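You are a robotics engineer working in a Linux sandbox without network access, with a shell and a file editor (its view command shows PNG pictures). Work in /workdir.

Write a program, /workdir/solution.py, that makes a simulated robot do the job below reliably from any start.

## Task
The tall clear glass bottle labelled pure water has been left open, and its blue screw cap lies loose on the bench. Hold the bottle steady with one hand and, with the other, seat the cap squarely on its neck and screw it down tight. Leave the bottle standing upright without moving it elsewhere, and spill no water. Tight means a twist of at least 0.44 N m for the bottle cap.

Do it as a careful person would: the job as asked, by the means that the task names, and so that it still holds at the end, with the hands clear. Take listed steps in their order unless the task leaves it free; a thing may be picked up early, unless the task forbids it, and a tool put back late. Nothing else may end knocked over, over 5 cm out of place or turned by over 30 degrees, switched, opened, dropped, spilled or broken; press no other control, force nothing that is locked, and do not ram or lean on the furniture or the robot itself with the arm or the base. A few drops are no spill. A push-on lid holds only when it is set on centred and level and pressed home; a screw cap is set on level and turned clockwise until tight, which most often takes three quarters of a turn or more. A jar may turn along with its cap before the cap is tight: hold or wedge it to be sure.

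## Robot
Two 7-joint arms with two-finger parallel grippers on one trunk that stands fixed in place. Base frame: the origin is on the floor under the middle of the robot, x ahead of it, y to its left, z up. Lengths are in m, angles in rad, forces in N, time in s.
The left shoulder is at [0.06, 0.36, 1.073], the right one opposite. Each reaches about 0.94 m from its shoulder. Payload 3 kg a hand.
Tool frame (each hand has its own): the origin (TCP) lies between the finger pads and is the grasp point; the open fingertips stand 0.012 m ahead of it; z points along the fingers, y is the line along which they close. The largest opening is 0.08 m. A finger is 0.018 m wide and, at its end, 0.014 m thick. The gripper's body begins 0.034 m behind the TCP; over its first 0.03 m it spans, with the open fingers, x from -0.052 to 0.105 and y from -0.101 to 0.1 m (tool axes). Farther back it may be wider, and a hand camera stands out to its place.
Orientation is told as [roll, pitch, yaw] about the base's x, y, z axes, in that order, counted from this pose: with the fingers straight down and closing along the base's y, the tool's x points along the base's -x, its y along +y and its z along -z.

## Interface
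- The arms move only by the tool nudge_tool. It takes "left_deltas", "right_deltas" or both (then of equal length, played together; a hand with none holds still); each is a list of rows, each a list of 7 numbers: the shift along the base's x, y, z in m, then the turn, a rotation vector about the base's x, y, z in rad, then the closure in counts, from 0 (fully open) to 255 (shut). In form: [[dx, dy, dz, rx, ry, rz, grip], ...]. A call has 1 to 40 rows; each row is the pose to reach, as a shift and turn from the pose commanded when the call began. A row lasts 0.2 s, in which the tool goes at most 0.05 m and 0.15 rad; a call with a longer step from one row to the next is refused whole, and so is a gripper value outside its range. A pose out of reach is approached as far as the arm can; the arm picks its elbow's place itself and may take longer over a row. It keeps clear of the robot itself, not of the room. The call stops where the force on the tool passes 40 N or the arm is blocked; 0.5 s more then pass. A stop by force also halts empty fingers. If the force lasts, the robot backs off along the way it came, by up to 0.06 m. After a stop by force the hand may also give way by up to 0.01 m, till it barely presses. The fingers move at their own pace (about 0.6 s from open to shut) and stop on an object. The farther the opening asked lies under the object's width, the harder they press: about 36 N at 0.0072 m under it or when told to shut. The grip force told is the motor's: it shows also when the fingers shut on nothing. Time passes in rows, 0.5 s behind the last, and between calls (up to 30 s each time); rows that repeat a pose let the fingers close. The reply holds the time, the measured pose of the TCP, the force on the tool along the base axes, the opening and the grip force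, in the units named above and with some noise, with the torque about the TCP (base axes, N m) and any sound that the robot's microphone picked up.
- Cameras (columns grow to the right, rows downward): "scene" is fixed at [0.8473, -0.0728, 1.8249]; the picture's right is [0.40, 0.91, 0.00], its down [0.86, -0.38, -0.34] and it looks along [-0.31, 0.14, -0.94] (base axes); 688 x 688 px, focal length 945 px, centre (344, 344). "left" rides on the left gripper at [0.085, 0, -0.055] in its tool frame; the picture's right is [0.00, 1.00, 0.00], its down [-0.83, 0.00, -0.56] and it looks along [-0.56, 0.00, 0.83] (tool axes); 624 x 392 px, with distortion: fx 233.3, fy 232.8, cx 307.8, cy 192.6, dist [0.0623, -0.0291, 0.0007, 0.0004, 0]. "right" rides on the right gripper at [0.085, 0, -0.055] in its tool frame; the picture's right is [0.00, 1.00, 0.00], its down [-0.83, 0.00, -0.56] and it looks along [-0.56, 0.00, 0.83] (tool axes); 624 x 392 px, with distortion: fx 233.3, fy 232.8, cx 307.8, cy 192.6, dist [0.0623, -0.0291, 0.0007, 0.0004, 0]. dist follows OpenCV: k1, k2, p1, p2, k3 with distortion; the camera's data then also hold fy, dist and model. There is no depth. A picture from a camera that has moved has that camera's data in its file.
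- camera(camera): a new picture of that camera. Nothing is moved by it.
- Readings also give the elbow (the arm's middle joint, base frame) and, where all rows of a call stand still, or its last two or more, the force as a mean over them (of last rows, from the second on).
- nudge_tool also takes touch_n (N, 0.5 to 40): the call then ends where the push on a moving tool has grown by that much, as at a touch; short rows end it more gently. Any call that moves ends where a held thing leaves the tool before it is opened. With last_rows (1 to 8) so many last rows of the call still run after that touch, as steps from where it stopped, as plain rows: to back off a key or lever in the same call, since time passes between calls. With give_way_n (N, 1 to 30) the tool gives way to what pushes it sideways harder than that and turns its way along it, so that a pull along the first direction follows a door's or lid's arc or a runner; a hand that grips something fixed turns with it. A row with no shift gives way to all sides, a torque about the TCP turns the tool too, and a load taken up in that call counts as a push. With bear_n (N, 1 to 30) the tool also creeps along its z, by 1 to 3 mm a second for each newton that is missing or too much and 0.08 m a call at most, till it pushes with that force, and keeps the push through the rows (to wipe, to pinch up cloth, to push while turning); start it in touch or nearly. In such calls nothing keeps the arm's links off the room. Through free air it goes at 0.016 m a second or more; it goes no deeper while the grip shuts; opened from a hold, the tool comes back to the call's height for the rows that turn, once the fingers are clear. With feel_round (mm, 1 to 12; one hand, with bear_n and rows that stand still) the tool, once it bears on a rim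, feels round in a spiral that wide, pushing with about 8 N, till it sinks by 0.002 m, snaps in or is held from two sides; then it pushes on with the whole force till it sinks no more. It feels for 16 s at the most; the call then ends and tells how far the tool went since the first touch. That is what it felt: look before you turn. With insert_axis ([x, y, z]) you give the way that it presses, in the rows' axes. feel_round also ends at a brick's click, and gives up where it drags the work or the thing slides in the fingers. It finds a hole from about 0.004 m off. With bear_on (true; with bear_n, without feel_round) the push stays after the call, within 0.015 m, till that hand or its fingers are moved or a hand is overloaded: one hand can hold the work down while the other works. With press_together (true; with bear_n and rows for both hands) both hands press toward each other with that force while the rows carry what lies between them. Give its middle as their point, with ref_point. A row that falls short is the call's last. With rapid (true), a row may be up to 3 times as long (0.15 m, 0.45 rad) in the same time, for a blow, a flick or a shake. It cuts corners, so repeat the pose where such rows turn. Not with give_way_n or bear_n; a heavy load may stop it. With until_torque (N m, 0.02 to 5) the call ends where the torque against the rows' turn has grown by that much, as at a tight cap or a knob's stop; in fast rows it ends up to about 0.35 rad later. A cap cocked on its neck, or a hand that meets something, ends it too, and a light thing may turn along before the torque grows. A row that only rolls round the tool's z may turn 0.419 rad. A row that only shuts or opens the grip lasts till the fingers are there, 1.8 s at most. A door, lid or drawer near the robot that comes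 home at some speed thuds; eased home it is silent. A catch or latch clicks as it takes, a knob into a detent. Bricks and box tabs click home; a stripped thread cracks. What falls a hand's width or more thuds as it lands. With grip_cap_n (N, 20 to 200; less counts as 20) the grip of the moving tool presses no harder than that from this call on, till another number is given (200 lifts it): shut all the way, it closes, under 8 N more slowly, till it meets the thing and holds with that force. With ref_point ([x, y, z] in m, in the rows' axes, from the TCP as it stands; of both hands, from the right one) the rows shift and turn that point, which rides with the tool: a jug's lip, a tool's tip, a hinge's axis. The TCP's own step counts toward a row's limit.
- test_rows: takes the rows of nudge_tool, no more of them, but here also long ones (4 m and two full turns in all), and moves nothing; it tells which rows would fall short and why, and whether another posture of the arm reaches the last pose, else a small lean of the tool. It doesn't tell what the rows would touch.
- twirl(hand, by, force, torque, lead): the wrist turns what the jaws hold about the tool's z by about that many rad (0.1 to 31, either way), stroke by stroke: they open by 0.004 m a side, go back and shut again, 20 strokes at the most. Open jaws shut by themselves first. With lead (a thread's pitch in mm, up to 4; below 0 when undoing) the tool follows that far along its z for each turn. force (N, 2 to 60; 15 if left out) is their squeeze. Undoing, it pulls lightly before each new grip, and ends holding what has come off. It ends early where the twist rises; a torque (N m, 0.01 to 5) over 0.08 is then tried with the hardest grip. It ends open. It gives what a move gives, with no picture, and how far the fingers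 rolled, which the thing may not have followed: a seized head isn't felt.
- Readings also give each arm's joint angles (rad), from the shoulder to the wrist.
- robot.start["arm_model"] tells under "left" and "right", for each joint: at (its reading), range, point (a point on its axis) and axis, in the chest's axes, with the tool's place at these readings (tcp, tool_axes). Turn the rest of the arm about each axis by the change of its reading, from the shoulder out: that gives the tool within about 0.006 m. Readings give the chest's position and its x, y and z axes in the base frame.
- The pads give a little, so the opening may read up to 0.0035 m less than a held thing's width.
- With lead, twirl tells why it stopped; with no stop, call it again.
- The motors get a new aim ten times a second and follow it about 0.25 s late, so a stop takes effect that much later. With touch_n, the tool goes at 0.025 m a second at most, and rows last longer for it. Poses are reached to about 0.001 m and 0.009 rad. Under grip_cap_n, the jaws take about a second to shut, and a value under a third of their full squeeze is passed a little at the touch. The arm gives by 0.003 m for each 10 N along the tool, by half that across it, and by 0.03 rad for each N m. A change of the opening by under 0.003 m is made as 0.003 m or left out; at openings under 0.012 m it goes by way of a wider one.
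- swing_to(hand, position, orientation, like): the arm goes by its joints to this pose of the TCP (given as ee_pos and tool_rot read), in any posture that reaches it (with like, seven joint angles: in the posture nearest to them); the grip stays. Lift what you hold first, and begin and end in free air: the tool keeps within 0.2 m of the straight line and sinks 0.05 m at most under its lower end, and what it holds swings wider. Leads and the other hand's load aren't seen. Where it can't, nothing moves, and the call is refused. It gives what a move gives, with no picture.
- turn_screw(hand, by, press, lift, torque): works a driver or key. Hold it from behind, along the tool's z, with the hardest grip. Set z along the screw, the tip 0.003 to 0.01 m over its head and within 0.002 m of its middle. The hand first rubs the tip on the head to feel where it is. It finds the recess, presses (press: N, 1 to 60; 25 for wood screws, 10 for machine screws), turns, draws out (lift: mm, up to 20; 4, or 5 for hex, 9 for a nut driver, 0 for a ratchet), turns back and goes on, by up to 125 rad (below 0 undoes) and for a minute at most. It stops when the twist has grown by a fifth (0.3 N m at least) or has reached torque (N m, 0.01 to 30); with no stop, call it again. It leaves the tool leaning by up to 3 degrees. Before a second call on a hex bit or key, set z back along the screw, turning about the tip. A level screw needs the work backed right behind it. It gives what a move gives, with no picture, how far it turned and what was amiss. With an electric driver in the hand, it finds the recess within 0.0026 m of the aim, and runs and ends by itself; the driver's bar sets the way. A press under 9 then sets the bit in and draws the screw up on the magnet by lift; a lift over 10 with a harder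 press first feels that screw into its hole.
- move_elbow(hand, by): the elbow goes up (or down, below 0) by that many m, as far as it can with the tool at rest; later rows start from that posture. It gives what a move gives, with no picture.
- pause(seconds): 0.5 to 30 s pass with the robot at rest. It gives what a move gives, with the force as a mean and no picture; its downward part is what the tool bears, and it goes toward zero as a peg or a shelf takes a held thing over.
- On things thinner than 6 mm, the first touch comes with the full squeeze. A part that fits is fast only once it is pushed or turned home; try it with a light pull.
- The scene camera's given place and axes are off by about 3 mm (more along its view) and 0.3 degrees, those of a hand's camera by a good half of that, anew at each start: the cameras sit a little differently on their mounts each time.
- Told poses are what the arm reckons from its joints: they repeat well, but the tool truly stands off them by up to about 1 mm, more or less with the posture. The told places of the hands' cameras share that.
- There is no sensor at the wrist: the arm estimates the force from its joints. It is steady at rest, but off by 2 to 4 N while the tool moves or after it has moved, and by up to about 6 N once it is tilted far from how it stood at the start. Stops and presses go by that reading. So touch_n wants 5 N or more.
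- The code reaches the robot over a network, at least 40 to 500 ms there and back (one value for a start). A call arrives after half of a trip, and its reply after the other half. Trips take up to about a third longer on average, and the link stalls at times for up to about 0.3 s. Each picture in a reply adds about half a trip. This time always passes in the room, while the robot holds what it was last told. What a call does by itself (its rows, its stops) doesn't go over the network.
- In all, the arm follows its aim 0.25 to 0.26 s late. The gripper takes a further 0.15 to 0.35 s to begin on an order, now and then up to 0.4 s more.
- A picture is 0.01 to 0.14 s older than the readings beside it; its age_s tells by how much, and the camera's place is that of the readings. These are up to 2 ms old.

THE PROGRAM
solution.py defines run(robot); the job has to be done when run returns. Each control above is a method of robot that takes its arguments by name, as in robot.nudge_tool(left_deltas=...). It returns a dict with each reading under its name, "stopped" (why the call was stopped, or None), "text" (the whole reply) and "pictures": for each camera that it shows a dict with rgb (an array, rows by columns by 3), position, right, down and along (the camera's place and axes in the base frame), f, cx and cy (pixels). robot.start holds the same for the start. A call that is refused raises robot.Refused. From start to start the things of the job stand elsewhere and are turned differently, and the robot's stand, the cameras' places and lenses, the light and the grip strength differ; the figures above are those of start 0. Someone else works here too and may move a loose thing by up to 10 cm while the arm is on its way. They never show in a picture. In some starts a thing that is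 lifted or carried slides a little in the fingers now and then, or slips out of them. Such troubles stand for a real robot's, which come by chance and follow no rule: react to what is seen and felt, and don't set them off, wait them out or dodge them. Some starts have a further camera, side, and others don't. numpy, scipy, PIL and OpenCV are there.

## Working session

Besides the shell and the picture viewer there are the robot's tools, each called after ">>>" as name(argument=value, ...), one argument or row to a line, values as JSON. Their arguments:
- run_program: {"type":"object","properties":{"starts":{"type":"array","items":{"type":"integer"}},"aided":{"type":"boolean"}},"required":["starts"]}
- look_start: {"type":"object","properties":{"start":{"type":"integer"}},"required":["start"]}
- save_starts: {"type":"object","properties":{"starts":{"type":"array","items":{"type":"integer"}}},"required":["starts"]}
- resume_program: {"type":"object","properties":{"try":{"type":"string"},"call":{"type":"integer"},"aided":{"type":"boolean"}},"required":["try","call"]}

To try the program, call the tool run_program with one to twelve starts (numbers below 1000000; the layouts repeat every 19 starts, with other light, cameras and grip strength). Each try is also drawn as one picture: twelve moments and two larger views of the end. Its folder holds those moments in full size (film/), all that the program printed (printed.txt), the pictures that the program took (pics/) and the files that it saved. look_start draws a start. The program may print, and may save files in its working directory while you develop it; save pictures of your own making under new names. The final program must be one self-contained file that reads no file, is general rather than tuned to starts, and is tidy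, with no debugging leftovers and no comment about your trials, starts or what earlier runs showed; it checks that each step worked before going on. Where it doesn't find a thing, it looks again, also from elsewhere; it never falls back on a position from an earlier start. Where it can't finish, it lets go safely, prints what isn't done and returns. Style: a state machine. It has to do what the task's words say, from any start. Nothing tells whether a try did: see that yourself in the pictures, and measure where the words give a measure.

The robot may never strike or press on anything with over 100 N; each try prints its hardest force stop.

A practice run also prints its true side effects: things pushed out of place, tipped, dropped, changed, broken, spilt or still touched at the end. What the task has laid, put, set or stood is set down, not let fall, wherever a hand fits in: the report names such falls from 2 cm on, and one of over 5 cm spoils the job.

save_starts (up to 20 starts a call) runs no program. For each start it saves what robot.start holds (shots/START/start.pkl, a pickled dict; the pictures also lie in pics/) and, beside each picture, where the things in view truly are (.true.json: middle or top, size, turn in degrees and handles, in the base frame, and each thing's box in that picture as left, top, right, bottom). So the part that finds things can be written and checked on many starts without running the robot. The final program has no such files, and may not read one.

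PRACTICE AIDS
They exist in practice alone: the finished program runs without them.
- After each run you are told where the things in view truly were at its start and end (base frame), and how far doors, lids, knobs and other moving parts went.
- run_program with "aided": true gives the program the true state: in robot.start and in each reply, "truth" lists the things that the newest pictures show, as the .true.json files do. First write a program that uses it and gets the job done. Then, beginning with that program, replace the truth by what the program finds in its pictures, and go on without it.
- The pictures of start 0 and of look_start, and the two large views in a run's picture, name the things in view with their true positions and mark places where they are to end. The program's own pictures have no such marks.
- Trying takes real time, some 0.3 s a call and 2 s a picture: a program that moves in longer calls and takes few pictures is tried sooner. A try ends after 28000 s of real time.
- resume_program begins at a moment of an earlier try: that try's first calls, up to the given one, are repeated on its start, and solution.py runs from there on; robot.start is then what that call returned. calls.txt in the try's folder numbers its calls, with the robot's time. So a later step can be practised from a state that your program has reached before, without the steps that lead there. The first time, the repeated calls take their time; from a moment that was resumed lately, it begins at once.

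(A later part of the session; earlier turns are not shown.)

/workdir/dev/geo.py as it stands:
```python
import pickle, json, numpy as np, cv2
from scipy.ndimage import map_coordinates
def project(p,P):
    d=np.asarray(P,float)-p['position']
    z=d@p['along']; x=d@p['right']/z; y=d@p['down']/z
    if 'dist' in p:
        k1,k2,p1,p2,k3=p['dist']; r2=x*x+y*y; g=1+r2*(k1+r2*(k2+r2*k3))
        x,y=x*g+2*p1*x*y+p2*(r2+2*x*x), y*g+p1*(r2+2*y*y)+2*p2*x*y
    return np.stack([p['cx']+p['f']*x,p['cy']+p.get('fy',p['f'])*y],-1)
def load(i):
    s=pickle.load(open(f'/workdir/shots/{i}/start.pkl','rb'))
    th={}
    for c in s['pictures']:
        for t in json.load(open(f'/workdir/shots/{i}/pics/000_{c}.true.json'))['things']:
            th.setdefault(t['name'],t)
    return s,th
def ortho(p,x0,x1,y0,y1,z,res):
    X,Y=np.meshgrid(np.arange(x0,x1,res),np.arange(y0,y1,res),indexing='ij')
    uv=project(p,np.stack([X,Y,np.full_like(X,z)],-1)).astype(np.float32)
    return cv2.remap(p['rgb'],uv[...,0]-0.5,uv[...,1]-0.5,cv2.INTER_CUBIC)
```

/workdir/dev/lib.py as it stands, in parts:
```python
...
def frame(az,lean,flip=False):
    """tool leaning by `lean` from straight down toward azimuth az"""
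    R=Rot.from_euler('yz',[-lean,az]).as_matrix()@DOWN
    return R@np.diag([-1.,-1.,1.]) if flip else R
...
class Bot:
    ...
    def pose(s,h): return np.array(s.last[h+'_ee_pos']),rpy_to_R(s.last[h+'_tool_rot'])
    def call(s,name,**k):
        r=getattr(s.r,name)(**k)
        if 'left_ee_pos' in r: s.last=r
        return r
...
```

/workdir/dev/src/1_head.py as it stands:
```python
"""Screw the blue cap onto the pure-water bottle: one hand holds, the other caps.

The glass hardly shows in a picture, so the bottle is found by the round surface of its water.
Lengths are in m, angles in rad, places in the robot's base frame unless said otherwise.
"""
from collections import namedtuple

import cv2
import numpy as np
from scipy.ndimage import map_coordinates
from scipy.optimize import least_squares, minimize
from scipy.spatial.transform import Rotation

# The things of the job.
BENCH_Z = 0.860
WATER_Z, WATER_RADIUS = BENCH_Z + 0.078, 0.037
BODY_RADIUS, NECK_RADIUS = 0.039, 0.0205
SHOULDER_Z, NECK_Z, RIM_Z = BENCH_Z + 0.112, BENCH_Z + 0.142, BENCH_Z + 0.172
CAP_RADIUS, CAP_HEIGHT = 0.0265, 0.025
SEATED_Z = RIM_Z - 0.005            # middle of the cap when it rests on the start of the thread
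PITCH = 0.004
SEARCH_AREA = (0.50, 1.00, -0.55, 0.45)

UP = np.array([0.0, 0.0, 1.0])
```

```bash
cd /workdir/dev; python t1.py; ls ../runs/004_start0/pics ../runs/004_start0; cat ../runs/004_start0/printed.txt | cut -c1-330 | head -60; nproc
```

```text
left [ 0.0002 -0.0004 -0.0013] 0.1556074619293213
right [0.0007 0.002  0.0001] 0.1511671543121338
002_left [(array([0.7903, 0.0994, 0.8725]), np.float64(0.0081))]
002_left [(array([0.7897, 0.0998, 0.8725]), np.float64(0.0066))]
004_left [(array([0.7905, 0.0995, 0.8725]), np.float64(0.0077))]
004_left [(array([0.7899, 0.0999, 0.8725]), np.float64(0.0051))]
008_left [(array([0.7899, 0.0995, 0.8725]), np.float64(0.0093))]
008_left [(array([0.7896, 0.0999, 0.8725]), np.float64(0.0049))]
000_left [ 0.692 -0.054  0.938] 0.93 (array([ 0.6935, -0.0553,  0.9351]), np.float64(1.0))
000_left [ 0.692 -0.054  0.938] 0.93 (array([ 0.6923, -0.0549,  0.9362]), np.float64(1.0))
000_right [ 0.688 -0.054  0.938] 0.9 (array([ 0.689 , -0.0545,  0.9373]), np.float64(1.0))
000_right [ 0.69  -0.054  0.938] 0.91 (array([ 0.6911, -0.0535,  0.9378]), np.float64(1.0))
002_left [ 0.692 -0.052  0.938] 0.65 (array([ 0.6918, -0.0586,  0.9334]), np.float64(0.7291666666666666))
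002_left [ 0.692 -0.054  0.938] 0.66 (array([ 0.6908, -0.0581,  0.9343]), np.float64(0.7291666666666666))
016_right [ 0.69  -0.052  0.938] 0.84 (array([ 0.6908, -0.052 ,  0.9375]), np.float64(0.9895833333333334))
016_right [ 0.688 -0.056  0.938] 0.83 (array([ 0.6906, -0.0531,  0.9358]), np.float64(0.9895833333333334))
018_right [ 0.69  -0.052  0.938] 0.87 (array([ 0.6906, -0.0521,  0.9372]), np.float64(1.0))
018_right [ 0.688 -0.056  0.938] 0.87 (array([ 0.6904, -0.0533,  0.9356]), np.float64(1.0))
022_right [ 0.69  -0.054  0.938] 0.72 (array([ 0.6907, -0.0531,  0.9369]), np.float64(1.0))
022_right [ 0.688 -0.056  0.938] 0.71 (array([ 0.6905, -0.0543,  0.9353]), np.float64(1.0))
024_left [ 0.692 -0.056  0.938] 0.75 (array([ 0.6938, -0.0556,  0.9333]), np.float64(0.9583333333333334))
024_left [ 0.692 -0.054  0.938] 0.75 (array([ 0.6929, -0.0551,  0.9342]), np.float64(0.9583333333333334))
029_left [ 0.766 -0.06   0.938] 0.49 (array([ 0.7709, -0.0643,  0.9327]), np.float64(0.4375))
029_left [ 0.764 -0.06   0.938] 0.5 (array([ 0.7698, -0.0638,  0.9337]), np.float64(0.46875))
030_right [ 0.69  -0.054  0.938] 0.74 (array([ 0.6908, -0.0532,  0.9369]), np.float64(1.0))
030_right [ 0.688 -0.056  0.938] 0.73 (array([ 0.6906, -0.0544,  0.9352]), np.float64(1.0))
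010_left [ 0.0011 -0.0011 -0.0125] [-0.0542 -0.0792  0.9954] 0.006195747125734451
010_left [ 0.0006 -0.0008 -0.0118] [0. 0. 1.] 0.008216804845751345
024_left [ 0.0013 -0.0016 -0.0128] [-0.0281 -0.0351  0.999 ] 0.005839958081402829
024_left [ 0.0011 -0.0015 -0.0125] [0. 0. 1.] 0.006917382105428947
029_left [ 0.0013 -0.0012 -0.0127] [-0.0262 -0.0119  0.9996] 0.00537910827715438
029_left [ 0.0011 -0.0011 -0.0124] [0. 0. 1.] 0.005754072266497312
../runs/004_start0:
calls.txt
film
film.png
pics
printed.txt
solution.py

../runs/004_start0/pics:
000_left.json
000_left.png
000_right.json
000_right.png
000_scene.json
000_scene.png
002_left.json
002_left.png
004_left.json
004_left.png
008_left.json
008_left.png
010_left.json
010_left.png
016_right.json
016_right.png
018_right.json
018_right.png
022_right.json
022_right.png
024_left.json
024_left.png
025_right.json
025_right.png
029_left.json
029_left.png
030_right.json
030_right.png
031_scene.json
031_scene.png
at cap left t 5.7 p [0.7903, 0.0997, 0.8801] rot [-0.004, -0.002, -0.292] F [0.1, -0.8, 0.6] M [-0.03, 0.04, -0.16] w 0.08 g 0.0 q [0.257, 0.97, 0.143, 1.068, -0.127, 1.108, 0.103] stop None
      [([0.69, -0.054, 0.946], 168.0, 0), ([0.79, 0.1, 0.872], -90.0, 0)] []
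grip left t 7.5 p [0.7905, 0.1002, 0.8796] rot [-0.004, -0.002, -0.292] F [0.5, -0.9, 0.4] M [-0.02, 0.09, -0.19] w 0.0519 g 35.8 q [0.255, 0.97, 0.143, 1.07, -0.127, 1.107, 0.103] stop None
      [([0.69, -0.054, 0.946], 168.0, 0), ([0.79, 0.1, 0.873], -90.0, 0)] []
lift left t 8.9 p [0.7899, 0.0996, 0.9497] rot [-0.004, 0.0, -0.3] F [-0.3, -0.5, -0.6] M [0.0, -0.14, -0.21] w 0.0515 g 34.2 q [0.257, 0.894, 0.15, 1.026, -0.12, 1.229, 0.089] stop None
      [([0.69, -0.054, 0.946], 168.0, 0), ([0.789, 0.099, 0.94], -95.0, 0)] []
up left t 10.9 p [0.6896, 0.0959, 1.08] rot [0.007, 0.002, -0.3] F [0.6, -0.5, -0.4] M [0.01, 0.05, -0.29] w 0.0514 g 33.8 q [0.253, 0.428, 0.183, 1.463, -0.087, 1.262, 0.147] stop None
      [([0.69, -0.054, 0.946], 168.0, 0), ([0.689, 0.096, 1.07], -95.0, 0)] []
pre right t 16.2 p [0.6336, -0.1104, 0.9251] rot [2.379, 1.571, 0.041] F [0.5, -2.2, 2.3] M [-0.02, 0.46, 0.13] w 0.08 g 0.2 q [-0.663, 0.688, 0.918, 2.26, 2.393, 0.922, -0.131] stop None
      [([0.69, -0.054, 0.946], 168.0, 0), ([0.69, 0.096, 1.071], -95.0, 0)] []
pre right t 17.2 p [0.6553, -0.0906, 0.9251] rot [-0.7, 1.571, -3.046] F [-0.5, -3.2, 3.1] M [-0.25, 0.53, -0.04] w 0.08 g 0.1 q [-0.59, 0.733, 0.899, 2.168, 2.426, 0.878, -0.147] stop None
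      [([0.69, -0.054, 0.946], 168.0, 0), ([0.689, 0.095, 1.071], -95.0, 0)] []
in right t 19.8 p [0.6844, -0.0598, 0.925] rot [-0.305, 1.571, -2.653] F [1.5, -3.8, 2.7] M [-0.23, 0.35, 0.18] w 0.08 g 0.1 q [-0.485, 0.801, 0.871, 2.028, 2.454, 0.819, -0.159] stop None
      [([0.69, -0.054, 0.946], 168.0, 0), ([0.69, 0.096, 1.071], -95.0, 0)] []
hold right t 21.9 p [0.685, -0.0598, 0.9251] rot [2.064, 1.571, -0.276] F [-0.7, -2.8, 6.8] M [-0.23, 0.5, -0.1] w 0.077 g 36.2 q [-0.485, 0.803, 0.871, 2.025, 2.442, 0.819, -0.152] stop None
      [([0.691, -0.055, 0.946], 168.0, 0), ([0.69, 0.096, 1.071], -95.0, 0)] []
over left t 24.0 p [0.6908, -0.0539, 1.0645] rot [-0.002, 0.002, -0.303] F [-0.8, -0.4, 1.0] M [0.1, -0.09, -0.12] w 0.0514 g 33.6 q [0.463, 0.752, 0.208, 0.983, -0.14, 1.421, 0.332] stop None
      [([0.691, -0.055, 0.946], 168.0, 0), ([0.69, -0.054, 1.055], -96.0, 0)] []
over left t 25.2 p [0.6914, -0.0563, 1.0587] rot [-0.004, 0.0, -0.306] F [-0.3, 0.2, 1.1] M [-0.07, -0.06, -0.17] w 0.0514 g 33.9 q [0.464, 0.761, 0.208, 0.984, -0.141, 1.41, 0.333] stop None
      [([0.691, -0.055, 0.946], 168.0, 0), ([0.691, -0.056, 1.049], -96.0, 0)] []
seat left t 28.8 p [0.6912, -0.0544, 1.0366] rot [0.002, 0.0, -0.298] F [0.8, -1.4, 1.9] M [0.1, -0.09, -0.07] w 0.0514 g 34.7 q [0.459, 0.75, 0.204, 1.054, -0.143, 1.347, 0.344] stop stopped in row 15 (left hand): the force on the tool changed by as much as was asked; the commanded pose now lies on the row's line, as far along 
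      [([0.691, -0.055, 0.946], 168.0, 0), ([0.691, -0.055, 1.027], -95.0, 0)] []
t: 28.8
left_ee_pos: [0.6912, -0.0544, 1.0366]
left_tool_rot: [0.002, 0.0, -0.298]
left_wrist_force: [0.8, -1.4, 1.9]
left_moment: [0.1, -0.09, -0.07]
left_grip_width: 0.0514
left_grip_force: 34.7
left_joint angles: [0.459, 0.75, 0.204, 1.054, -0.143, 1.347, 0.344]
left_elbow: [0.2989, 0.223, 1.249]
right_ee_pos: [0.6852, -0.0599, 0.9251]
right_tool_rot: [1.66, 1.569, -0.682]
right_wrist_force: [-0.3, -1.5, 4.1]
right_moment: [-0.21, 0.42, -0.16]
right_grip_width: 0.077
right_grip_force: 36.2
right_joint angles: [-0.485, 0.803, 0.869, 2.023, 2.442, 0.817, -0.152]
right_elbow: [0.3229, -0.427, 1.254]
left joints allow a turn about the tool's z of: [4.189, -1.92]
chest position: [-0.0001, 0.0001, 1.0728]
chest axes: [[1.0, 0.0, 0.0], [0.0, 1.0, 0.0], [0.0, 0.0, 1.0]]
stopped in row 15 (left hand): the force on the tool changed by as much as was asked; the commanded pose now lies on the row's line, as far along as the tool got
turn 0 left t 30.9 p [0.6912, -0.0546, 1.0364] rot [0.002, 0.0, -0.559] F [-0.2, 0.5, 4.4] M [-0.03, -0.12, -0.12] w 0.0514 g 34.2 q [0.438, 0.754, 0.241, 1.054, -0.171, 1.349, 0.094] stop None
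      [([0.691, -0.055, 0.946], 168.0, 0), ([0.691, -0.055, 1.027], -110.0, 0)] []
turn 1 left t 32.3 p [0.6912, -0.0547, 1.0362] rot [0.003, 0.0, -0.817] F [0.6, 2.3, 5.1] M [-0.13, -0.08, -0.01] w 0.0514 g 34.1 q [0.415, 0.757, 0.278, 1.058, -0.199, 1.349, -0.152] stop None
      [([0.691, -0.055, 0.946], 168.0, 0), ([0.691, -0.055, 1.027], -125.0, 0)] []
turn 2 left t 33.8 p [0.6911, -0.0548, 1.0361] rot [0.005, -0.002, -1.075] F [0.2, 1.9, 4.8] M [0.0, -0.15, -0.14] w 0.0515 g 34.4 q [0.394, 0.761, 0.316, 1.059, -0.225, 1.349, -0.4] stop None
      [([0.691, -0.055, 0.946], 168.0, 0), ([0.691, -0.055, 1.027], -140.0, 0)] []
turn 3 left t 35.2 p [0.6911, -0.0547, 1.0358] rot [0.005, -0.002, -1.341] F [-0.2, -0.3, 5.1] M [-0.08, -0.11, -0.14] w 0.0515 g 33.8 q [0.37, 0.764, 0.354, 1.063, -0.251, 1.349, -0.654] stop None
      [([0.691, -0.055, 0.946], 168.0, 0), ([0.691, -0.055, 1.026], -155.0, 0)] []
turn 4 left t 36.6 p [0.6909, -0.0549, 1.0356] rot [0.005, 0.0, -1.602] F [0.6, 1.6, 5.9] M [-0.02, -0.01, -0.13] w 0.0515 g 34.1 q [0.349, 0.771, 0.393, 1.061, -0.279, 1.353, -0.904] stop None
      [([0.691, -0.055, 0.946], 168.0, 0), ([0.691, -0.055, 1.026], -170.0, 0)] []
turn 5 left t 38.1 p [0.691, -0.0547, 1.0354] rot [0.004, -0.001, -1.857] F [1.1, 0.1, 4.8] M [0.14, -0.12, -0.01] w 0.0515 g 34.2 q [0.326, 0.778, 0.429, 1.061, -0.304, 1.356, -1.15] stop None
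      [([0.691, -0.055, 0.946], 168.0, 0), ([0.691, -0.055, 1.026], 176.0, 0)] []
turn 6 left t 39.5 p [0.6909, -0.0547, 1.0353] rot [0.003, -0.002, -2.121] F [1.0, -0.3, 4.0] M [0.05, 0.01, -0.09] w 0.0514 g 33.5 q [0.305, 0.787, 0.468, 1.058, -0.33, 1.361, -1.403] stop None
      [([0.691, -0.055, 0.946], 168.0, 0), ([0.691, -0.055, 1.026], 161.0, 0)] []
turn 7 left t 40.9 p [0.6909, -0.0547, 1.0351] rot [0.003, -0.002, -2.379] F [1.2, 2.0, 4.9] M [-0.08, -0.08, -0.09] w 0.0514 g 34.3 q [0.286, 0.794, 0.503, 1.056, -0.358, 1.367, -1.649] stop None
2
```

View /workdir/runs/004_start0/pics/024_left.png

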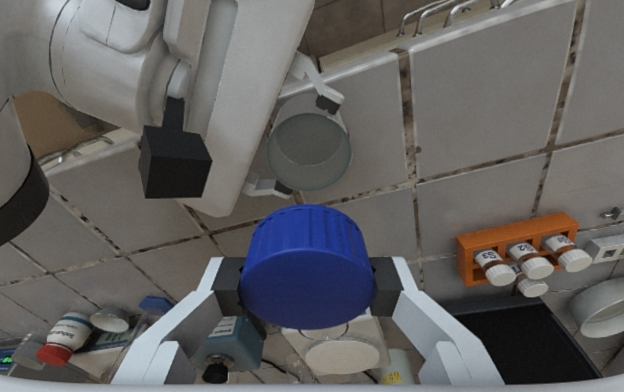

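View /workdir/start0/pics/000_scene.png

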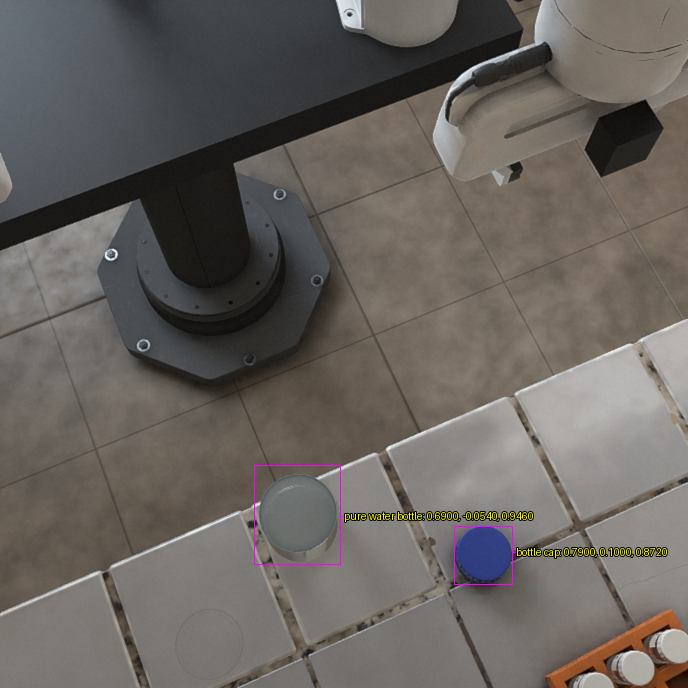

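```bash
cd /workdir/dev; sed -n 18,34p ../runs/004_start0/calls.txt | cut -c1-200
cat > e5.py <<'E'
def run(robot):
    B=Bot(robot); L='left'; B.grip['right']=255; B.grip['left']=255
    def T(tag):
        r=B.last
        print(tag,r['t'],r['left_ee_pos'],r['left_tool_rot'],'F',r['left_wrist_force'],'M',r['left_moment'],'R',r['right_wrist_force'],'w',r['left_grip_width'],(r['stopped'] or '')[:40],[(t['centre'],t['yaw'],t['tilt']) for t in B.last['truth'] if t['name'] in('bottle cap','pure water bottle')],[l for l in B.last['text'].split('\n') if not l.startswith(('left_','right_','chest','t:','left joints','stopped'))])
    T('start')
    for i in range(3): B.call('pause',seconds=0.5); T('pause')
    Rd=frame(-0.3,0)
    aim=[B.pose(L)[0],B.pose(L)[1]]
    def go(p,R,n=3,rest=2,**k):
        d=np.asarray(p)-aim[0]; w=Rot.from_matrix(R@aim[1].T).as_rotvec()
        rows=[[*map(float,d*min(i,n)/n),*map(float,w*min(i,n)/n),255] for i in range(1,n+1+rest)]
        r=B.call('nudge_tool',left_deltas=rows,**k)
        aim[:]=B.pose(L) if r['stopped'] else [np.array(p),R]
    b=np.array([0.691,-0.0547,0])
    for off,tilt in [((0,0.002),0),((0,0.003),0),((0,0.004),0),((0,0.006),0),((0.003,0),0),((0.005,0),0),((0,0),0.07),((0,0),0.14),((0,0),0.21)]:
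        R=Rot.from_rotvec([tilt,0,0]).as_matrix()@Rd
        p=b+[off[0],off[1],0]-0.01*R[:,2]*[1,1,0]
        go(p+[0,0,1.066],R); T(f'--- over {off} {tilt}')
        go(p+[0,0,1.03],R,n=12,rest=0,touch_n=6); T('down')
        go(aim[0]+[0,0,0.03],R); T('up')
E
cat lib.py e5.py > ../solution.py
```

```text
18 22.1 s camera
19 24.0 s nudge_tool
20 24.1 s camera
21 24.3 s camera
22 25.2 s nudge_tool
23 28.8 s nudge_tool
24 29.0 s camera
25 29.2 s camera
26 29.4 s camera
27 30.9 s nudge_tool
28 32.3 s nudge_tool
29 33.8 s nudge_tool
30 35.2 s nudge_tool
31 36.6 s nudge_tool
32 38.1 s nudge_tool
33 39.5 s nudge_tool
34 40.9 s nudge_tool
```

>>> resume_program(
  try="runs/004_start0",
  call=19,
  aided=true,
)

```text
start 0: the program ran to its end; ended at 79 s after 30 calls; force stops 0; side effects: stock water is still touched; stock water/cap is still touched; picture: runs/009_start0/film.png
truly, at the start (base frame, m): pure water bottle middle [0.69, -0.054, 0.946], turned 168.0 degrees; bottle cap middle [0.79, 0.1, 0.872], turned -90.0 degrees
truly, at the end (base frame, m): pure water bottle middle [0.691, -0.055, 0.946], turned 168.0 degrees; bottle cap middle [0.688, -0.052, 1.059], turned -95.0 degrees; medium beaker middle [0.935, -0.11, 0.907], turned -70.0 degrees; stir bar middle [0.938, -0.011, 0.864], turned -70.0 degrees; sponge middle [0.925, -0.25, 0.873]; stirrer dial middle [0.986, -0.159, 0.894], turned to 0.0 degrees (shut 0.0, open 180.0); vial cap middle [0.941, 0.132, 0.918], turned -84.0 degrees; sample vial middle [0.941, 0.132, 0.892], turned -84.0 degrees; vial cap middle [0.939, 0.174, 0.918], turned -92.0 degrees; sample vial middle [0.939, 0.174, 0.892], turned -92.0 degrees; vial rack middle [0.96, 0.175, 0.873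], turned -87.0 degrees; vial cap middle [0.937, 0.216, 0.918], turned -100.0 degrees; sample vial middle [0.937, 0.216, 0.892], turned -100.0 degrees; vial cap middle [0.981, 0.176, 0.918], turned -76.0 degrees; sample vial middle [0.981, 0.176, 0.892], turned -76.0 degrees; magnetic stirrer middle [1.09, -0.12, 0.895], turned -88.0 degrees
truly, parts that move: syringe plunger slides from 0 (shut) to 60 (open) mm: -0 at the start, -0 to -0 on the way, -0 at the end; spare computer power button slides from 0 (shut) to 2 (open) mm: -0 at the start, -0 to -0 on the way, -0 at the end; top lab drawer unit drawer slides from 0 (shut) to 455 (open) mm: 0 at the start, 0 to 0 on the way, 0 at the end; stirrer dial turns from 0 (shut) to 180 (open) degrees: 0 at the start, 0 to 0 on the way, 0 at the end
, -0.09] R [-1.4, -1.5, 2.6] w 0.0515 stopped in row 7 (left hand): the force  [([0.691, -0.055, 0.946], 168.0, 0), ([0.697, -0.055, 1.045], -95.0, 0)] []
up 62.0 [0.6972, -0.055, 1.084] [0.0, -0.002, -0.297] F [-0.1, -0.2, -0.4] M [0.07, -0.17, -0.15] R [-1.1, -1.6, 3.0] w 0.0514  [([0.691, -0.055, 0.946], 168.0, 0), ([0.697, -0.055, 1.074], -95.0, 0)] []
--- over (0, 0) 0.07 63.6 [0.6909, -0.0551, 1.0656] [0.066, 0.021, -0.297] F [0.0, -0.1, 2.1] M [0.1, -0.01, -0.08] R [-1.3, -2.0, 3.3] w 0.0514  [([0.691, -0.055, 0.946], 168.0, 0), ([0.691, -0.055, 1.056], -95.0, 4)] []
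down 66.5 [0.6918, -0.056, 1.0381] [0.066, 0.021, -0.295] F [-0.5, -0.5, 0.5] M [0.05, 0.06, -0.06] R [0.8, -3.5, 3.6] w 0.0515 stopped in row 11 (left hand): the force [([0.691, -0.055, 0.946], 168.0, 0), ([0.691, -0.055, 1.029], -95.0, 4)] []
up 68.1 [0.6907, -0.0549, 1.0684] [0.066, 0.019, -0.306] F [-0.7, -0.4, 0.2] M [-0.02, -0.18, -0.11] R [0.5, -3.7, 3.3] w 0.0514  [([0.691, -0.055, 0.946], 168.0, 0), ([0.69, -0.054, 1.059], -96.0, 4)] []
--- over (0, 0) 0.14 69.8 [0.6897, -0.0556, 1.066] [0.131, 0.044, -0.302] F [-0.4, -1.6, 0.8] M [0.07, -0.11, -0.17] R [0.1, -3.5, 3.4] w 0.0514  [([0.691, -0.055, 0.946], 168.0, 0), ([0.689, -0.054, 1.056], -96.0, 8)] []
down 72.8 [0.6903, -0.0557, 1.0393] [0.131, 0.044, -0.302] F [-1.2, -0.7, 1.8] M [0.01, -0.15, -0.18] R [0.1, -2.8, 3.9] w 0.0514 stopped in row 12 (left hand): the force [([0.691, -0.055, 0.946], 168.0, 0), ([0.69, -0.054, 1.03], -96.0, 8)] []
up 74.4 [0.6899, -0.0549, 1.069] [0.138, 0.04, -0.293] F [-0.7, -0.1, 0.2] M [-0.19, -0.14, -0.3] R [-0.2, -2.5, 4.1] w 0.0514  [([0.691, -0.055, 0.946], 168.0, 0), ([0.69, -0.054, 1.059], -95.0, 8)] []
--- over (0, 0) 0.21 76.0 [0.6888, -0.0551, 1.0655] [0.197, 0.056, -0.291] F [-0.2, -0.2, 0.5] M [0.03, -0.1, -0.11] R [0.1, -2.2, 2.6] w 0.0514  [([0.691, -0.055, 0.946], 168.0, 0), ([0.688, -0.053, 1.056], -95.0, 12)] []
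down 77.7 [0.6891, -0.0547, 1.0587] [0.196, 0.052, -0.292] F [0.4, -0.8, 1.8] M [0.05, -0.35, -0.01] R [-0.4, -2.3, 3.2] w 0.0514 stopped in row 5 (left hand): the force  [([0.691, -0.055, 0.946], 168.0, 0), ([0.689, -0.053, 1.049], -95.0, 12)] []
up 78.7 [0.6883, -0.054, 1.068] [0.195, 0.058, -0.293] F [0.7, -0.8, 0.0] M [0.05, -0.01, -0.11] R [-0.8, -2.8, 3.1] w 0.0514  [([0.691, -0.055, 0.946], 168.0, 0), ([0.688, -0.052, 1.059], -95.0, 12)] ['left hand out of reach, approached as far as the arm can: row 2 (row 2: the arm is stretched; short by 0.01 m and 0.0 rad)']
```

```bash
cd /workdir; cut -c1-290 runs/009_start0/printed.txt
```

```text
start 24.0 [0.6907, -0.0542, 1.0646] [-0.002, 0.002, -0.304] F [-0.8, -0.4, 1.0] M [0.1, -0.09, -0.12] R [-0.6, -2.1, 7.2] w 0.0514  [([0.691, -0.055, 0.946], 168.0, 0), ([0.69, -0.054, 1.055], -96.0, 0)] []
pause 25.1 [0.6909, -0.0546, 1.065] [-0.003, 0.002, -0.306] F [0.8, 0.0, -0.5] M [-0.01, 0.19, -0.18] R [-0.7, -3.0, 7.2] w 0.0514  [([0.691, -0.055, 0.946], 168.0, 0), ([0.691, -0.055, 1.055], -96.0, 0)] []
pause 26.2 [0.6909, -0.0546, 1.0649] [-0.003, 0.002, -0.306] F [0.8, -0.1, -0.5] M [0.0, 0.19, -0.17] R [-0.5, -3.0, 7.2] w 0.0514  [([0.691, -0.055, 0.946], 168.0, 0), ([0.691, -0.055, 1.055], -96.0, 0)] []
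pause 27.4 [0.6909, -0.0546, 1.0649] [-0.003, 0.002, -0.306] F [0.9, -0.1, -0.5] M [0.0, 0.19, -0.18] R [-0.6, -3.0, 7.3] w 0.0514  [([0.691, -0.055, 0.946], 168.0, 0), ([0.69, -0.055, 1.055], -96.0, 0)] []
--- over (0, 0.002) 0 29.0 [0.6914, -0.0533, 1.0659] [-0.003, 0.002, -0.297] F [0.9, 0.1, 0.1] M [0.02, 0.13, -0.19] R [-0.5, -2.8, 7.2] w 0.0514  [([0.691, -0.055, 0.946], 168.0, 0), ([0.691, -0.054, 1.056], -95.0, 0)] []
down 32.1 [0.691, -0.0538, 1.0366] [-0.001, -0.002, -0.297] F [-0.4, -2.3, 1.2] M [-0.24, 0.02, -0.13] R [1.9, -1.3, 3.6] w 0.0515 stopped in row 12 (left hand): the force [([0.691, -0.054, 0.946], 168.0, 0), ([0.691, -0.054, 1.027], -95.0, 0)] []
up 33.8 [0.6911, -0.0532, 1.0664] [0.002, -0.002, -0.297] F [0.0, -0.2, -0.9] M [-0.08, -0.06, -0.24] R [-0.3, -1.8, 2.9] w 0.0515  [([0.691, -0.054, 0.946], 168.0, 0), ([0.691, -0.053, 1.057], -95.0, 0)] []
--- over (0, 0.003) 0 35.4 [0.6916, -0.0509, 1.066] [0.002, -0.002, -0.297] F [-0.1, -1.6, -0.9] M [0.0, -0.17, -0.23] R [-0.4, -1.7, 2.5] w 0.0515  [([0.691, -0.054, 0.946], 168.0, 0), ([0.691, -0.051, 1.056], -95.0, 0)] []
down 37.3 [0.6916, -0.0506, 1.0541] [0.002, -0.002, -0.297] F [0.2, 0.8, 1.4] M [-0.26, 0.05, -0.08] R [-0.3, -2.0, 2.4] w 0.0515 stopped in row 6 (left hand): the force  [([0.691, -0.054, 0.946], 168.0, 0), ([0.691, -0.051, 1.045], -95.0, 0)] []
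up 38.9 [0.6911, -0.0502, 1.0836] [0.004, 0.005, -0.305] F [0.4, 0.1, -0.5] M [-0.05, 0.08, -0.28] R [-0.1, -2.0, 2.4] w 0.0515  [([0.691, -0.054, 0.946], 168.0, 0), ([0.69, -0.05, 1.074], -96.0, 0)] []
--- over (0, 0.004) 0 40.5 [0.6903, -0.0507, 1.0658] [0.004, 0.005, -0.305] F [-1.4, -0.2, 1.4] M [-0.03, -0.25, -0.23] R [-0.3, -2.1, 2.6] w 0.0515  [([0.691, -0.054, 0.946], 168.0, 0), ([0.69, -0.051, 1.056], -96.0, 0)] []
down 43.7 [0.6906, -0.0513, 1.0366] [0.0, 0.0, -0.305] F [-1.5, -0.6, 2.0] M [0.08, -0.15, -0.06] R [-0.1, -2.1, 2.3] w 0.0515 stopped in row 12 (left hand): the force [([0.691, -0.054, 0.946], 168.0, 0), ([0.69, -0.052, 1.027], -96.0, 0)] []
up 45.3 [0.6905, -0.0509, 1.0666] [0.0, -0.002, -0.297] F [-0.3, 0.2, -0.2] M [-0.01, -0.16, -0.22] R [-0.4, -2.3, 2.9] w 0.0515  [([0.691, -0.054, 0.946], 168.0, 0), ([0.69, -0.051, 1.057], -95.0, 0)] []
--- over (0, 0.006) 0 47.0 [0.6912, -0.0479, 1.066] [0.0, -0.002, -0.297] F [-0.3, -0.7, -0.1] M [0.02, -0.14, -0.24] R [-0.4, -2.2, 2.3] w 0.0515  [([0.691, -0.054, 0.946], 168.0, 0), ([0.691, -0.048, 1.056], -95.0, 0)] []
down 48.9 [0.6911, -0.0484, 1.0541] [0.0, -0.002, -0.297] F [0.9, -0.3, 1.3] M [0.01, -0.02, -0.1] R [-0.2, -2.2, 2.3] w 0.0515 stopped in row 7 (left hand): the force  [([0.691, -0.054, 0.946], 168.0, 0), ([0.691, -0.048, 1.045], -95.0, 0)] []
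up 50.5 [0.691, -0.0478, 1.0835] [0.002, 0.005, -0.305] F [0.6, 0.3, 0.8] M [-0.22, 0.1, -0.21] R [0.0, -2.3, 2.2] w 0.0514  [([0.691, -0.054, 0.946], 168.0, 0), ([0.691, -0.048, 1.074], -96.0, 0)] []
--- over (0.003, 0) 0 52.2 [0.6939, -0.0547, 1.0659] [0.002, 0.005, -0.305] F [-0.3, 0.9, -0.1] M [-0.21, -0.17, -0.23] R [-0.3, -2.4, 2.2] w 0.0514  [([0.691, -0.054, 0.946], 168.0, 0), ([0.693, -0.055, 1.056], -96.0, 0)] []
down 55.1 [0.6925, -0.0547, 1.0368] [0.002, 0.005, -0.305] F [-0.4, -1.1, 1.2] M [0.04, -0.03, -0.19] R [0.2, -2.3, 3.1] w 0.0514 stopped in row 11 (left hand): the force [([0.692, -0.055, 0.946], 168.0, 0), ([0.692, -0.055, 1.027], -96.0, 0)] []
up 56.7 [0.6937, -0.0548, 1.0674] [0.0, -0.002, -0.297] F [-1.0, 1.4, -0.5] M [-0.07, -0.09, -0.24] R [-1.6, -2.0, 2.1] w 0.0514  [([0.691, -0.055, 0.946], 168.0, 0), ([0.693, -0.055, 1.058], -95.0, 0)] []
--- over (0.005, 0) 0 58.4 [0.6968, -0.0547, 1.0656] [0.0, -0.002, -0.297] F [-0.3, -0.6, 0.6] M [0.06, -0.05, -0.2] R [-1.5, -2.2, 2.0] w 0.0514  [([0.692, -0.055, 0.946], 168.0, 0), ([0.697, -0.055, 1.056], -95.0, 0)] []
down 60.4 [0.6973, -0.0548, 1.0542] [0.0, -0.002, -0.297] F [-0.6, -0.2, 1.1] M [0.08, -0.08, -0.09] R [-1.4, -1.5, 2.6] w 0.0515 stopped in row 7 (left hand): the force  [([0.691, -0.055, 0.946], 168.0, 0), ([0.697, -0.055, 1.045], -95.0, 0)] []
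up 62.0 [0.6972, -0.055, 1.084] [0.0, -0.002, -0.297] F [-0.1, -0.2, -0.4] M [0.07, -0.17, -0.15] R [-1.1, -1.6, 3.0] w 0.0514  [([0.691, -0.055, 0.946], 168.0, 0), ([0.697, -0.055, 1.074], -95.0, 0)] []
--- over (0, 0) 0.07 63.6 [0.6909, -0.0551, 1.0656] [0.066, 0.021, -0.297] F [0.0, -0.1, 2.1] M [0.1, -0.01, -0.08] R [-1.3, -2.0, 3.3] w 0.0514  [([0.691, -0.055, 0.946], 168.0, 0), ([0.691, -0.055, 1.056], -95.0, 4)] []
down 66.5 [0.6918, -0.056, 1.0381] [0.066, 0.021, -0.295] F [-0.5, -0.5, 0.5] M [0.05, 0.06, -0.06] R [0.8, -3.5, 3.6] w 0.0515 stopped in row 11 (left hand): the force [([0.691, -0.055, 0.946], 168.0, 0), ([0.691, -0.055, 1.029], -95.0, 4)] []
up 68.1 [0.6907, -0.0549, 1.0684] [0.066, 0.019, -0.306] F [-0.7, -0.4, 0.2] M [-0.02, -0.18, -0.11] R [0.5, -3.7, 3.3] w 0.0514  [([0.691, -0.055, 0.946], 168.0, 0), ([0.69, -0.054, 1.059], -96.0, 4)] []
--- over (0, 0) 0.14 69.8 [0.6897, -0.0556, 1.066] [0.131, 0.044, -0.302] F [-0.4, -1.6, 0.8] M [0.07, -0.11, -0.17] R [0.1, -3.5, 3.4] w 0.0514  [([0.691, -0.055, 0.946], 168.0, 0), ([0.689, -0.054, 1.056], -96.0, 8)] []
down 72.8 [0.6903, -0.0557, 1.0393] [0.131, 0.044, -0.302] F [-1.2, -0.7, 1.8] M [0.01, -0.15, -0.18] R [0.1, -2.8, 3.9] w 0.0514 stopped in row 12 (left hand): the force [([0.691, -0.055, 0.946], 168.0, 0), ([0.69, -0.054, 1.03], -96.0, 8)] []
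up 74.4 [0.6899, -0.0549, 1.069] [0.138, 0.04, -0.293] F [-0.7, -0.1, 0.2] M [-0.19, -0.14, -0.3] R [-0.2, -2.5, 4.1] w 0.0514  [([0.691, -0.055, 0.946], 168.0, 0), ([0.69, -0.054, 1.059], -95.0, 8)] []
--- over (0, 0) 0.21 76.0 [0.6888, -0.0551, 1.0655] [0.197, 0.056, -0.291] F [-0.2, -0.2, 0.5] M [0.03, -0.1, -0.11] R [0.1, -2.2, 2.6] w 0.0514  [([0.691, -0.055, 0.946], 168.0, 0), ([0.688, -0.053, 1.056], -95.0, 12)] []
down 77.7 [0.6891, -0.0547, 1.0587] [0.196, 0.052, -0.292] F [0.4, -0.8, 1.8] M [0.05, -0.35, -0.01] R [-0.4, -2.3, 3.2] w 0.0514 stopped in row 5 (left hand): the force  [([0.691, -0.055, 0.946], 168.0, 0), ([0.689, -0.053, 1.049], -95.0, 12)] []
up 78.7 [0.6883, -0.054, 1.068] [0.195, 0.058, -0.293] F [0.7, -0.8, 0.0] M [0.05, -0.01, -0.11] R [-0.8, -2.8, 3.1] w 0.0514  [([0.691, -0.055, 0.946], 168.0, 0), ([0.688, -0.052, 1.059], -95.0, 12)] ['left hand out of reach, approached as far as the arm can: row 2 (row 2: the arm is stre
```

```bash
cd /workdir; grep -v "^$" runs/005_start0/printed.txt | cut -c1-215 | tail -32; cd dev; python - <<'E'
from geo import load
import numpy as np
s,th=load(0)
for h in('left','right'): print(np.array(s['arm_model'][h]['range']).round(2).tolist(), s['arm_model'][h]['point'][:2])
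import collections
print(collections.Counter(tuple(sorted(load(i)[0]['pictures'])) for i in range(79)))
P=np.array([[*load(i)[0]['chest position'],*load(i)[0]['left_ee_pos'],*load(i)[0]['right_ee_pos']] for i in range(79)]); print(P.min(0),P.max(0))
print(s.keys())
E
```

```text
open 51.0 [0.6908, -0.0549, 1.0341] [-0.004, -0.002, 2.351] F [-0.6, -1.3, 1.2] Mz L -0.17 R -0.12 w 0.0615 None [([0.691, -0.055, 0.946], 168.0, 0), ([0.691, -0.055, 1.025], 57.0, 0)] []
back 53.6 [0.6909, -0.0553, 1.0314] [0.0, -0.004, -0.431] F [-0.5, -0.2, 0.9] Mz L -0.05 R -0.05 w 0.0615 None [([0.691, -0.055, 0.946], 168.0, 0), ([0.691, -0.055, 1.025], 57.0, 0)] []
shut 55.4 [0.691, -0.055, 1.0315] [0.0, -0.003, -0.437] F [-0.6, 1.1, 0.6] Mz L -0.1 R -0.13 w 0.052 None [([0.691, -0.055, 0.946], 168.0, 0), ([0.691, -0.055, 1.025], 57.0, 0)] []
turn 0 56.4 [0.6911, -0.0549, 1.0314] [-0.002, -0.003, -0.536] F [-1.4, 1.1, 0.1] Mz L -0.13 R -0.17 w 0.0519 None [([0.691, -0.055, 0.946], 168.0, 0), ([0.691, -0.055, 1.025], 51.0, 0)] []
turn 1 57.5 [0.6911, -0.0549, 1.0313] [-0.002, -0.003, -0.637] F [-0.3, 0.1, 0.0] Mz L 0.0 R -0.13 w 0.0519 None [([0.691, -0.055, 0.946], 168.0, 0), ([0.691, -0.055, 1.025], 45.0, 0)] []
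turn 2 58.5 [0.6911, -0.0549, 1.0313] [0.0, -0.003, -0.738] F [-0.5, -0.5, 0.9] Mz L -0.13 R -0.15 w 0.0519 None [([0.691, -0.055, 0.946], 168.0, 0), ([0.691, -0.055, 1.024], 40.0, 0)] []
turn 3 59.5 [0.6911, -0.0549, 1.0313] [0.0, -0.003, -0.833] F [-0.5, -0.2, -0.3] Mz L -0.1 R -0.18 w 0.0519 None [([0.691, -0.055, 0.946], 168.0, 0), ([0.691, -0.055, 1.024], 34.0, 0)] []
turn 4 60.6 [0.691, -0.0549, 1.0312] [0.0, -0.003, -0.934] F [-1.0, 0.5, -0.3] Mz L 0.02 R -0.15 w 0.0519 None [([0.691, -0.055, 0.946], 168.0, 0), ([0.691, -0.055, 1.024], 28.0, 0)] []
turn 5 61.6 [0.691, -0.0549, 1.0311] [0.0, -0.004, -1.034] F [-0.4, -0.4, -0.2] Mz L -0.08 R -0.17 w 0.0519 None [([0.691, -0.055, 0.946], 168.0, 0), ([0.691, -0.055, 1.024], 23.0, 0)] []
turn 6 62.7 [0.691, -0.0549, 1.0311] [0.0, -0.004, -1.135] F [0.3, 0.0, 0.7] Mz L -0.04 R -0.15 w 0.0519 None [([0.691, -0.055, 0.946], 168.0, 0), ([0.691, -0.055, 1.024], 17.0, 0)] []
turn 7 63.7 [0.691, -0.0549, 1.031] [0.002, -0.003, -1.237] F [-0.1, -1.9, 1.4] Mz L -0.13 R -0.16 w 0.0519 None [([0.691, -0.055, 0.946], 168.0, 0), ([0.691, -0.055, 1.024], 11.0, 0)] []
turn 8 64.7 [0.691, -0.0549, 1.031] [0.002, -0.003, -1.337] F [0.3, 0.0, -0.5] Mz L -0.09 R -0.16 w 0.0519 None [([0.691, -0.055, 0.946], 168.0, 0), ([0.691, -0.055, 1.024], 5.0, 0)] []
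turn 9 65.8 [0.691, -0.0549, 1.0309] [0.002, -0.004, -1.435] F [-0.3, 0.2, 0.0] Mz L -0.15 R -0.18 w 0.0519 None [([0.691, -0.055, 0.946], 168.0, 0), ([0.691, -0.055, 1.024], 0.0, 0)] []
turn 10 66.8 [0.6911, -0.0549, 1.0308] [0.002, -0.004, -1.536] F [-0.5, 0.0, 1.4] Mz L -0.03 R -0.19 w 0.0519 None [([0.691, -0.055, 0.946], 168.0, 0), ([0.691, -0.055, 1.024], -6.0, 0)] []
turn 11 67.8 [0.6911, -0.0549, 1.0308] [0.002, -0.003, -1.637] F [-1.5, -0.6, 1.3] Mz L -0.06 R -0.16 w 0.0519 None [([0.691, -0.055, 0.946], 168.0, 0), ([0.691, -0.055, 1.024], -12.0, 0)] []
turn 12 68.9 [0.691, -0.0549, 1.0307] [0.002, -0.003, -1.737] F [0.4, 0.6, 0.5] Mz L -0.09 R -0.16 w 0.0519 None [([0.691, -0.055, 0.946], 168.0, 0), ([0.691, -0.055, 1.024], -17.0, 0)] []
turn 13 69.9 [0.691, -0.0549, 1.0306] [0.002, -0.003, -1.834] F [0.3, -0.2, 0.5] Mz L -0.14 R -0.17 w 0.0519 None [([0.691, -0.055, 0.946], 168.0, 0), ([0.691, -0.055, 1.024], -23.0, 0)] []
turn 14 71.0 [0.691, -0.0549, 1.0306] [0.002, -0.003, -1.934] F [-0.5, 0.3, 2.9] Mz L -0.02 R -0.14 w 0.0519 None [([0.691, -0.055, 0.946], 168.0, 0), ([0.691, -0.055, 1.024], -29.0, 0)] []
turn 15 72.0 [0.691, -0.0549, 1.0305] [0.002, -0.003, -2.039] F [-0.8, -0.3, 3.4] Mz L -0.09 R -0.15 w 0.0519 None [([0.691, -0.055, 0.946], 168.0, 0), ([0.691, -0.055, 1.024], -35.0, 0)] []
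turn 16 73.0 [0.691, -0.0549, 1.0304] [0.002, -0.004, -2.135] F [-0.9, 0.5, 4.1] Mz L -0.06 R -0.15 w 0.0519 None [([0.691, -0.055, 0.946], 168.0, 0), ([0.691, -0.055, 1.024], -40.0, 0)] []
turn 17 74.1 [0.691, -0.0549, 1.0304] [0.002, -0.004, -2.236] F [-0.4, 0.8, 3.7] Mz L -0.16 R -0.13 w 0.0519 None [([0.691, -0.055, 0.946], 168.0, 0), ([0.691, -0.055, 1.024], -46.0, 0)] []
turn 18 75.1 [0.691, -0.0548, 1.0303] [0.003, -0.005, -2.333] F [-0.1, -0.9, 4.5] Mz L -0.17 R -0.17 w 0.0519 None [([0.691, -0.055, 0.946], 168.0, 0), ([0.691, -0.055, 1.023], -52.0, 0)] []
turn 19 76.2 [0.691, -0.0548, 1.0301] [0.004, -0.006, -2.433] F [-0.1, -0.2, 3.8] Mz L -0.14 R -0.19 w 0.0519 None [([0.691, -0.055, 0.946], 168.0, 0), ([0.691, -0.055, 1.023], -57.0, 0)] []
turn 20 77.2 [0.6909, -0.0548, 1.0301] [0.002, -0.003, -2.532] F [0.0, 0.5, 3.4] Mz L -0.02 R -0.16 w 0.0519 None [([0.691, -0.055, 0.946], 168.0, 0), ([0.691, -0.055, 1.023], -63.0, 0)] []
turn 21 78.3 [0.6909, -0.0548, 1.03] [0.004, -0.005, -2.634] F [0.5, 0.8, 3.1] Mz L 0.02 R -0.18 w 0.0519 None [([0.691, -0.055, 0.946], 168.0, 0), ([0.691, -0.055, 1.023], -69.0, 0)] []
turn 22 79.4 [0.6909, -0.0548, 1.03] [0.004, -0.005, -2.726] F [0.1, -0.5, 4.1] Mz L 0.05 R -0.35 w 0.0519 None [([0.691, -0.055, 0.946], 168.0, 0), ([0.691, -0.055, 1.023], -74.0, 0)] []
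turn 23 80.4 [0.6908, -0.0548, 1.0299] [0.002, -0.005, -2.824] F [0.1, -0.7, 3.6] Mz L 0.33 R -0.46 w 0.0519 None [([0.691, -0.055, 0.946], 167.0, 0), ([0.691, -0.055, 1.023], -80.0, 0)] []
turn 24 81.5 [0.6908, -0.0548, 1.0299] [0.001, -0.005, -2.918] F [0.6, -1.1, 2.7] Mz L 0.45 R -0.59 w 0.0519 None [([0.691, -0.055, 0.946], 167.0, 0), ([0.691, -0.055, 1.023], -85.0, 0)] []
turn 25 82.5 [0.6908, -0.0549, 1.0298] [0.002, -0.005, -3.013] F [1.0, -0.6, 3.2] Mz L 0.75 R -0.88 w 0.0519 None [([0.691, -0.055, 0.946], 167.0, 0), ([0.691, -0.055, 1.023], -90.0, 0)] []
turn 26 83.5 [0.6909, -0.0549, 1.0297] [0.001, -0.005, -3.113] F [-0.4, 0.5, 5.0] Mz L 0.63 R -0.79 w 0.0519 None [([0.691, -0.055, 0.946], 167.0, 0), ([0.691, -0.055, 1.023], -96.0, 0)] []
turn 27 84.6 [0.6908, -0.0553, 1.0299] [0.004, -0.005, 3.098] F [-1.0, -2.3, 4.6] Mz L 1.49 R -1.48 w 0.0519 None [([0.691, -0.056, 0.946], 163.0, 0), ([0.691, -0.056, 1.023], -100.0, 0)] []
[[-2.86, 2.86], [-1.73, 1.73], [-2.86, 2.86], [0.1, 3.04], [-2.86, 2.86], [-0.58, 3.12], [-3.65, 2.08]] [[0.06, 0.36, 0.0], [0.06, 0.36, 0.0]]
[[-2.86, 2.86], [-1.73, 1.73], [-2.86, 2.86], [0.1, 3.04], [-2.86, 2.86], [-0.58, 3.12], [-3.65, 2.08]] [[0.06, -0.36, 0.0], [0.06, -0.36, 0.0]]
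Counter({('left', 'right', 'scene'): 77, ('left', 'right', 'scene', 'side'): 2})
[-3.0000e-04 -3.0000e-04  1.0728e+00  4.5830e-01  5.1500e-02  1.1637e+00
  3.9340e-01 -4.0270e-01  1.1633e+00] [ 2.0000e-04  3.0000e-04  1.0733e+00  6.7950e-01  3.3440e-01  1.2730e+00
  6.6110e-01 -1.5640e-01  1.2709e+00]
dict_keys(['stopped', 'text', 't', 'left_ee_pos', 'left_tool_rot', 'left_wrist_force', 'left_moment', 'left_grip_width', 'left_grip_force', 'left_joint angles', 'left_elbow', 'right_ee_pos', 'right_tool_rot', 'right_wrist_force', 'right_moment', 'right_grip_width', 'right_grip_force', 'right_joint angles', 'right_elbow', 'chest position', 'chest axes', 'pictures', 'arm_model'])
```

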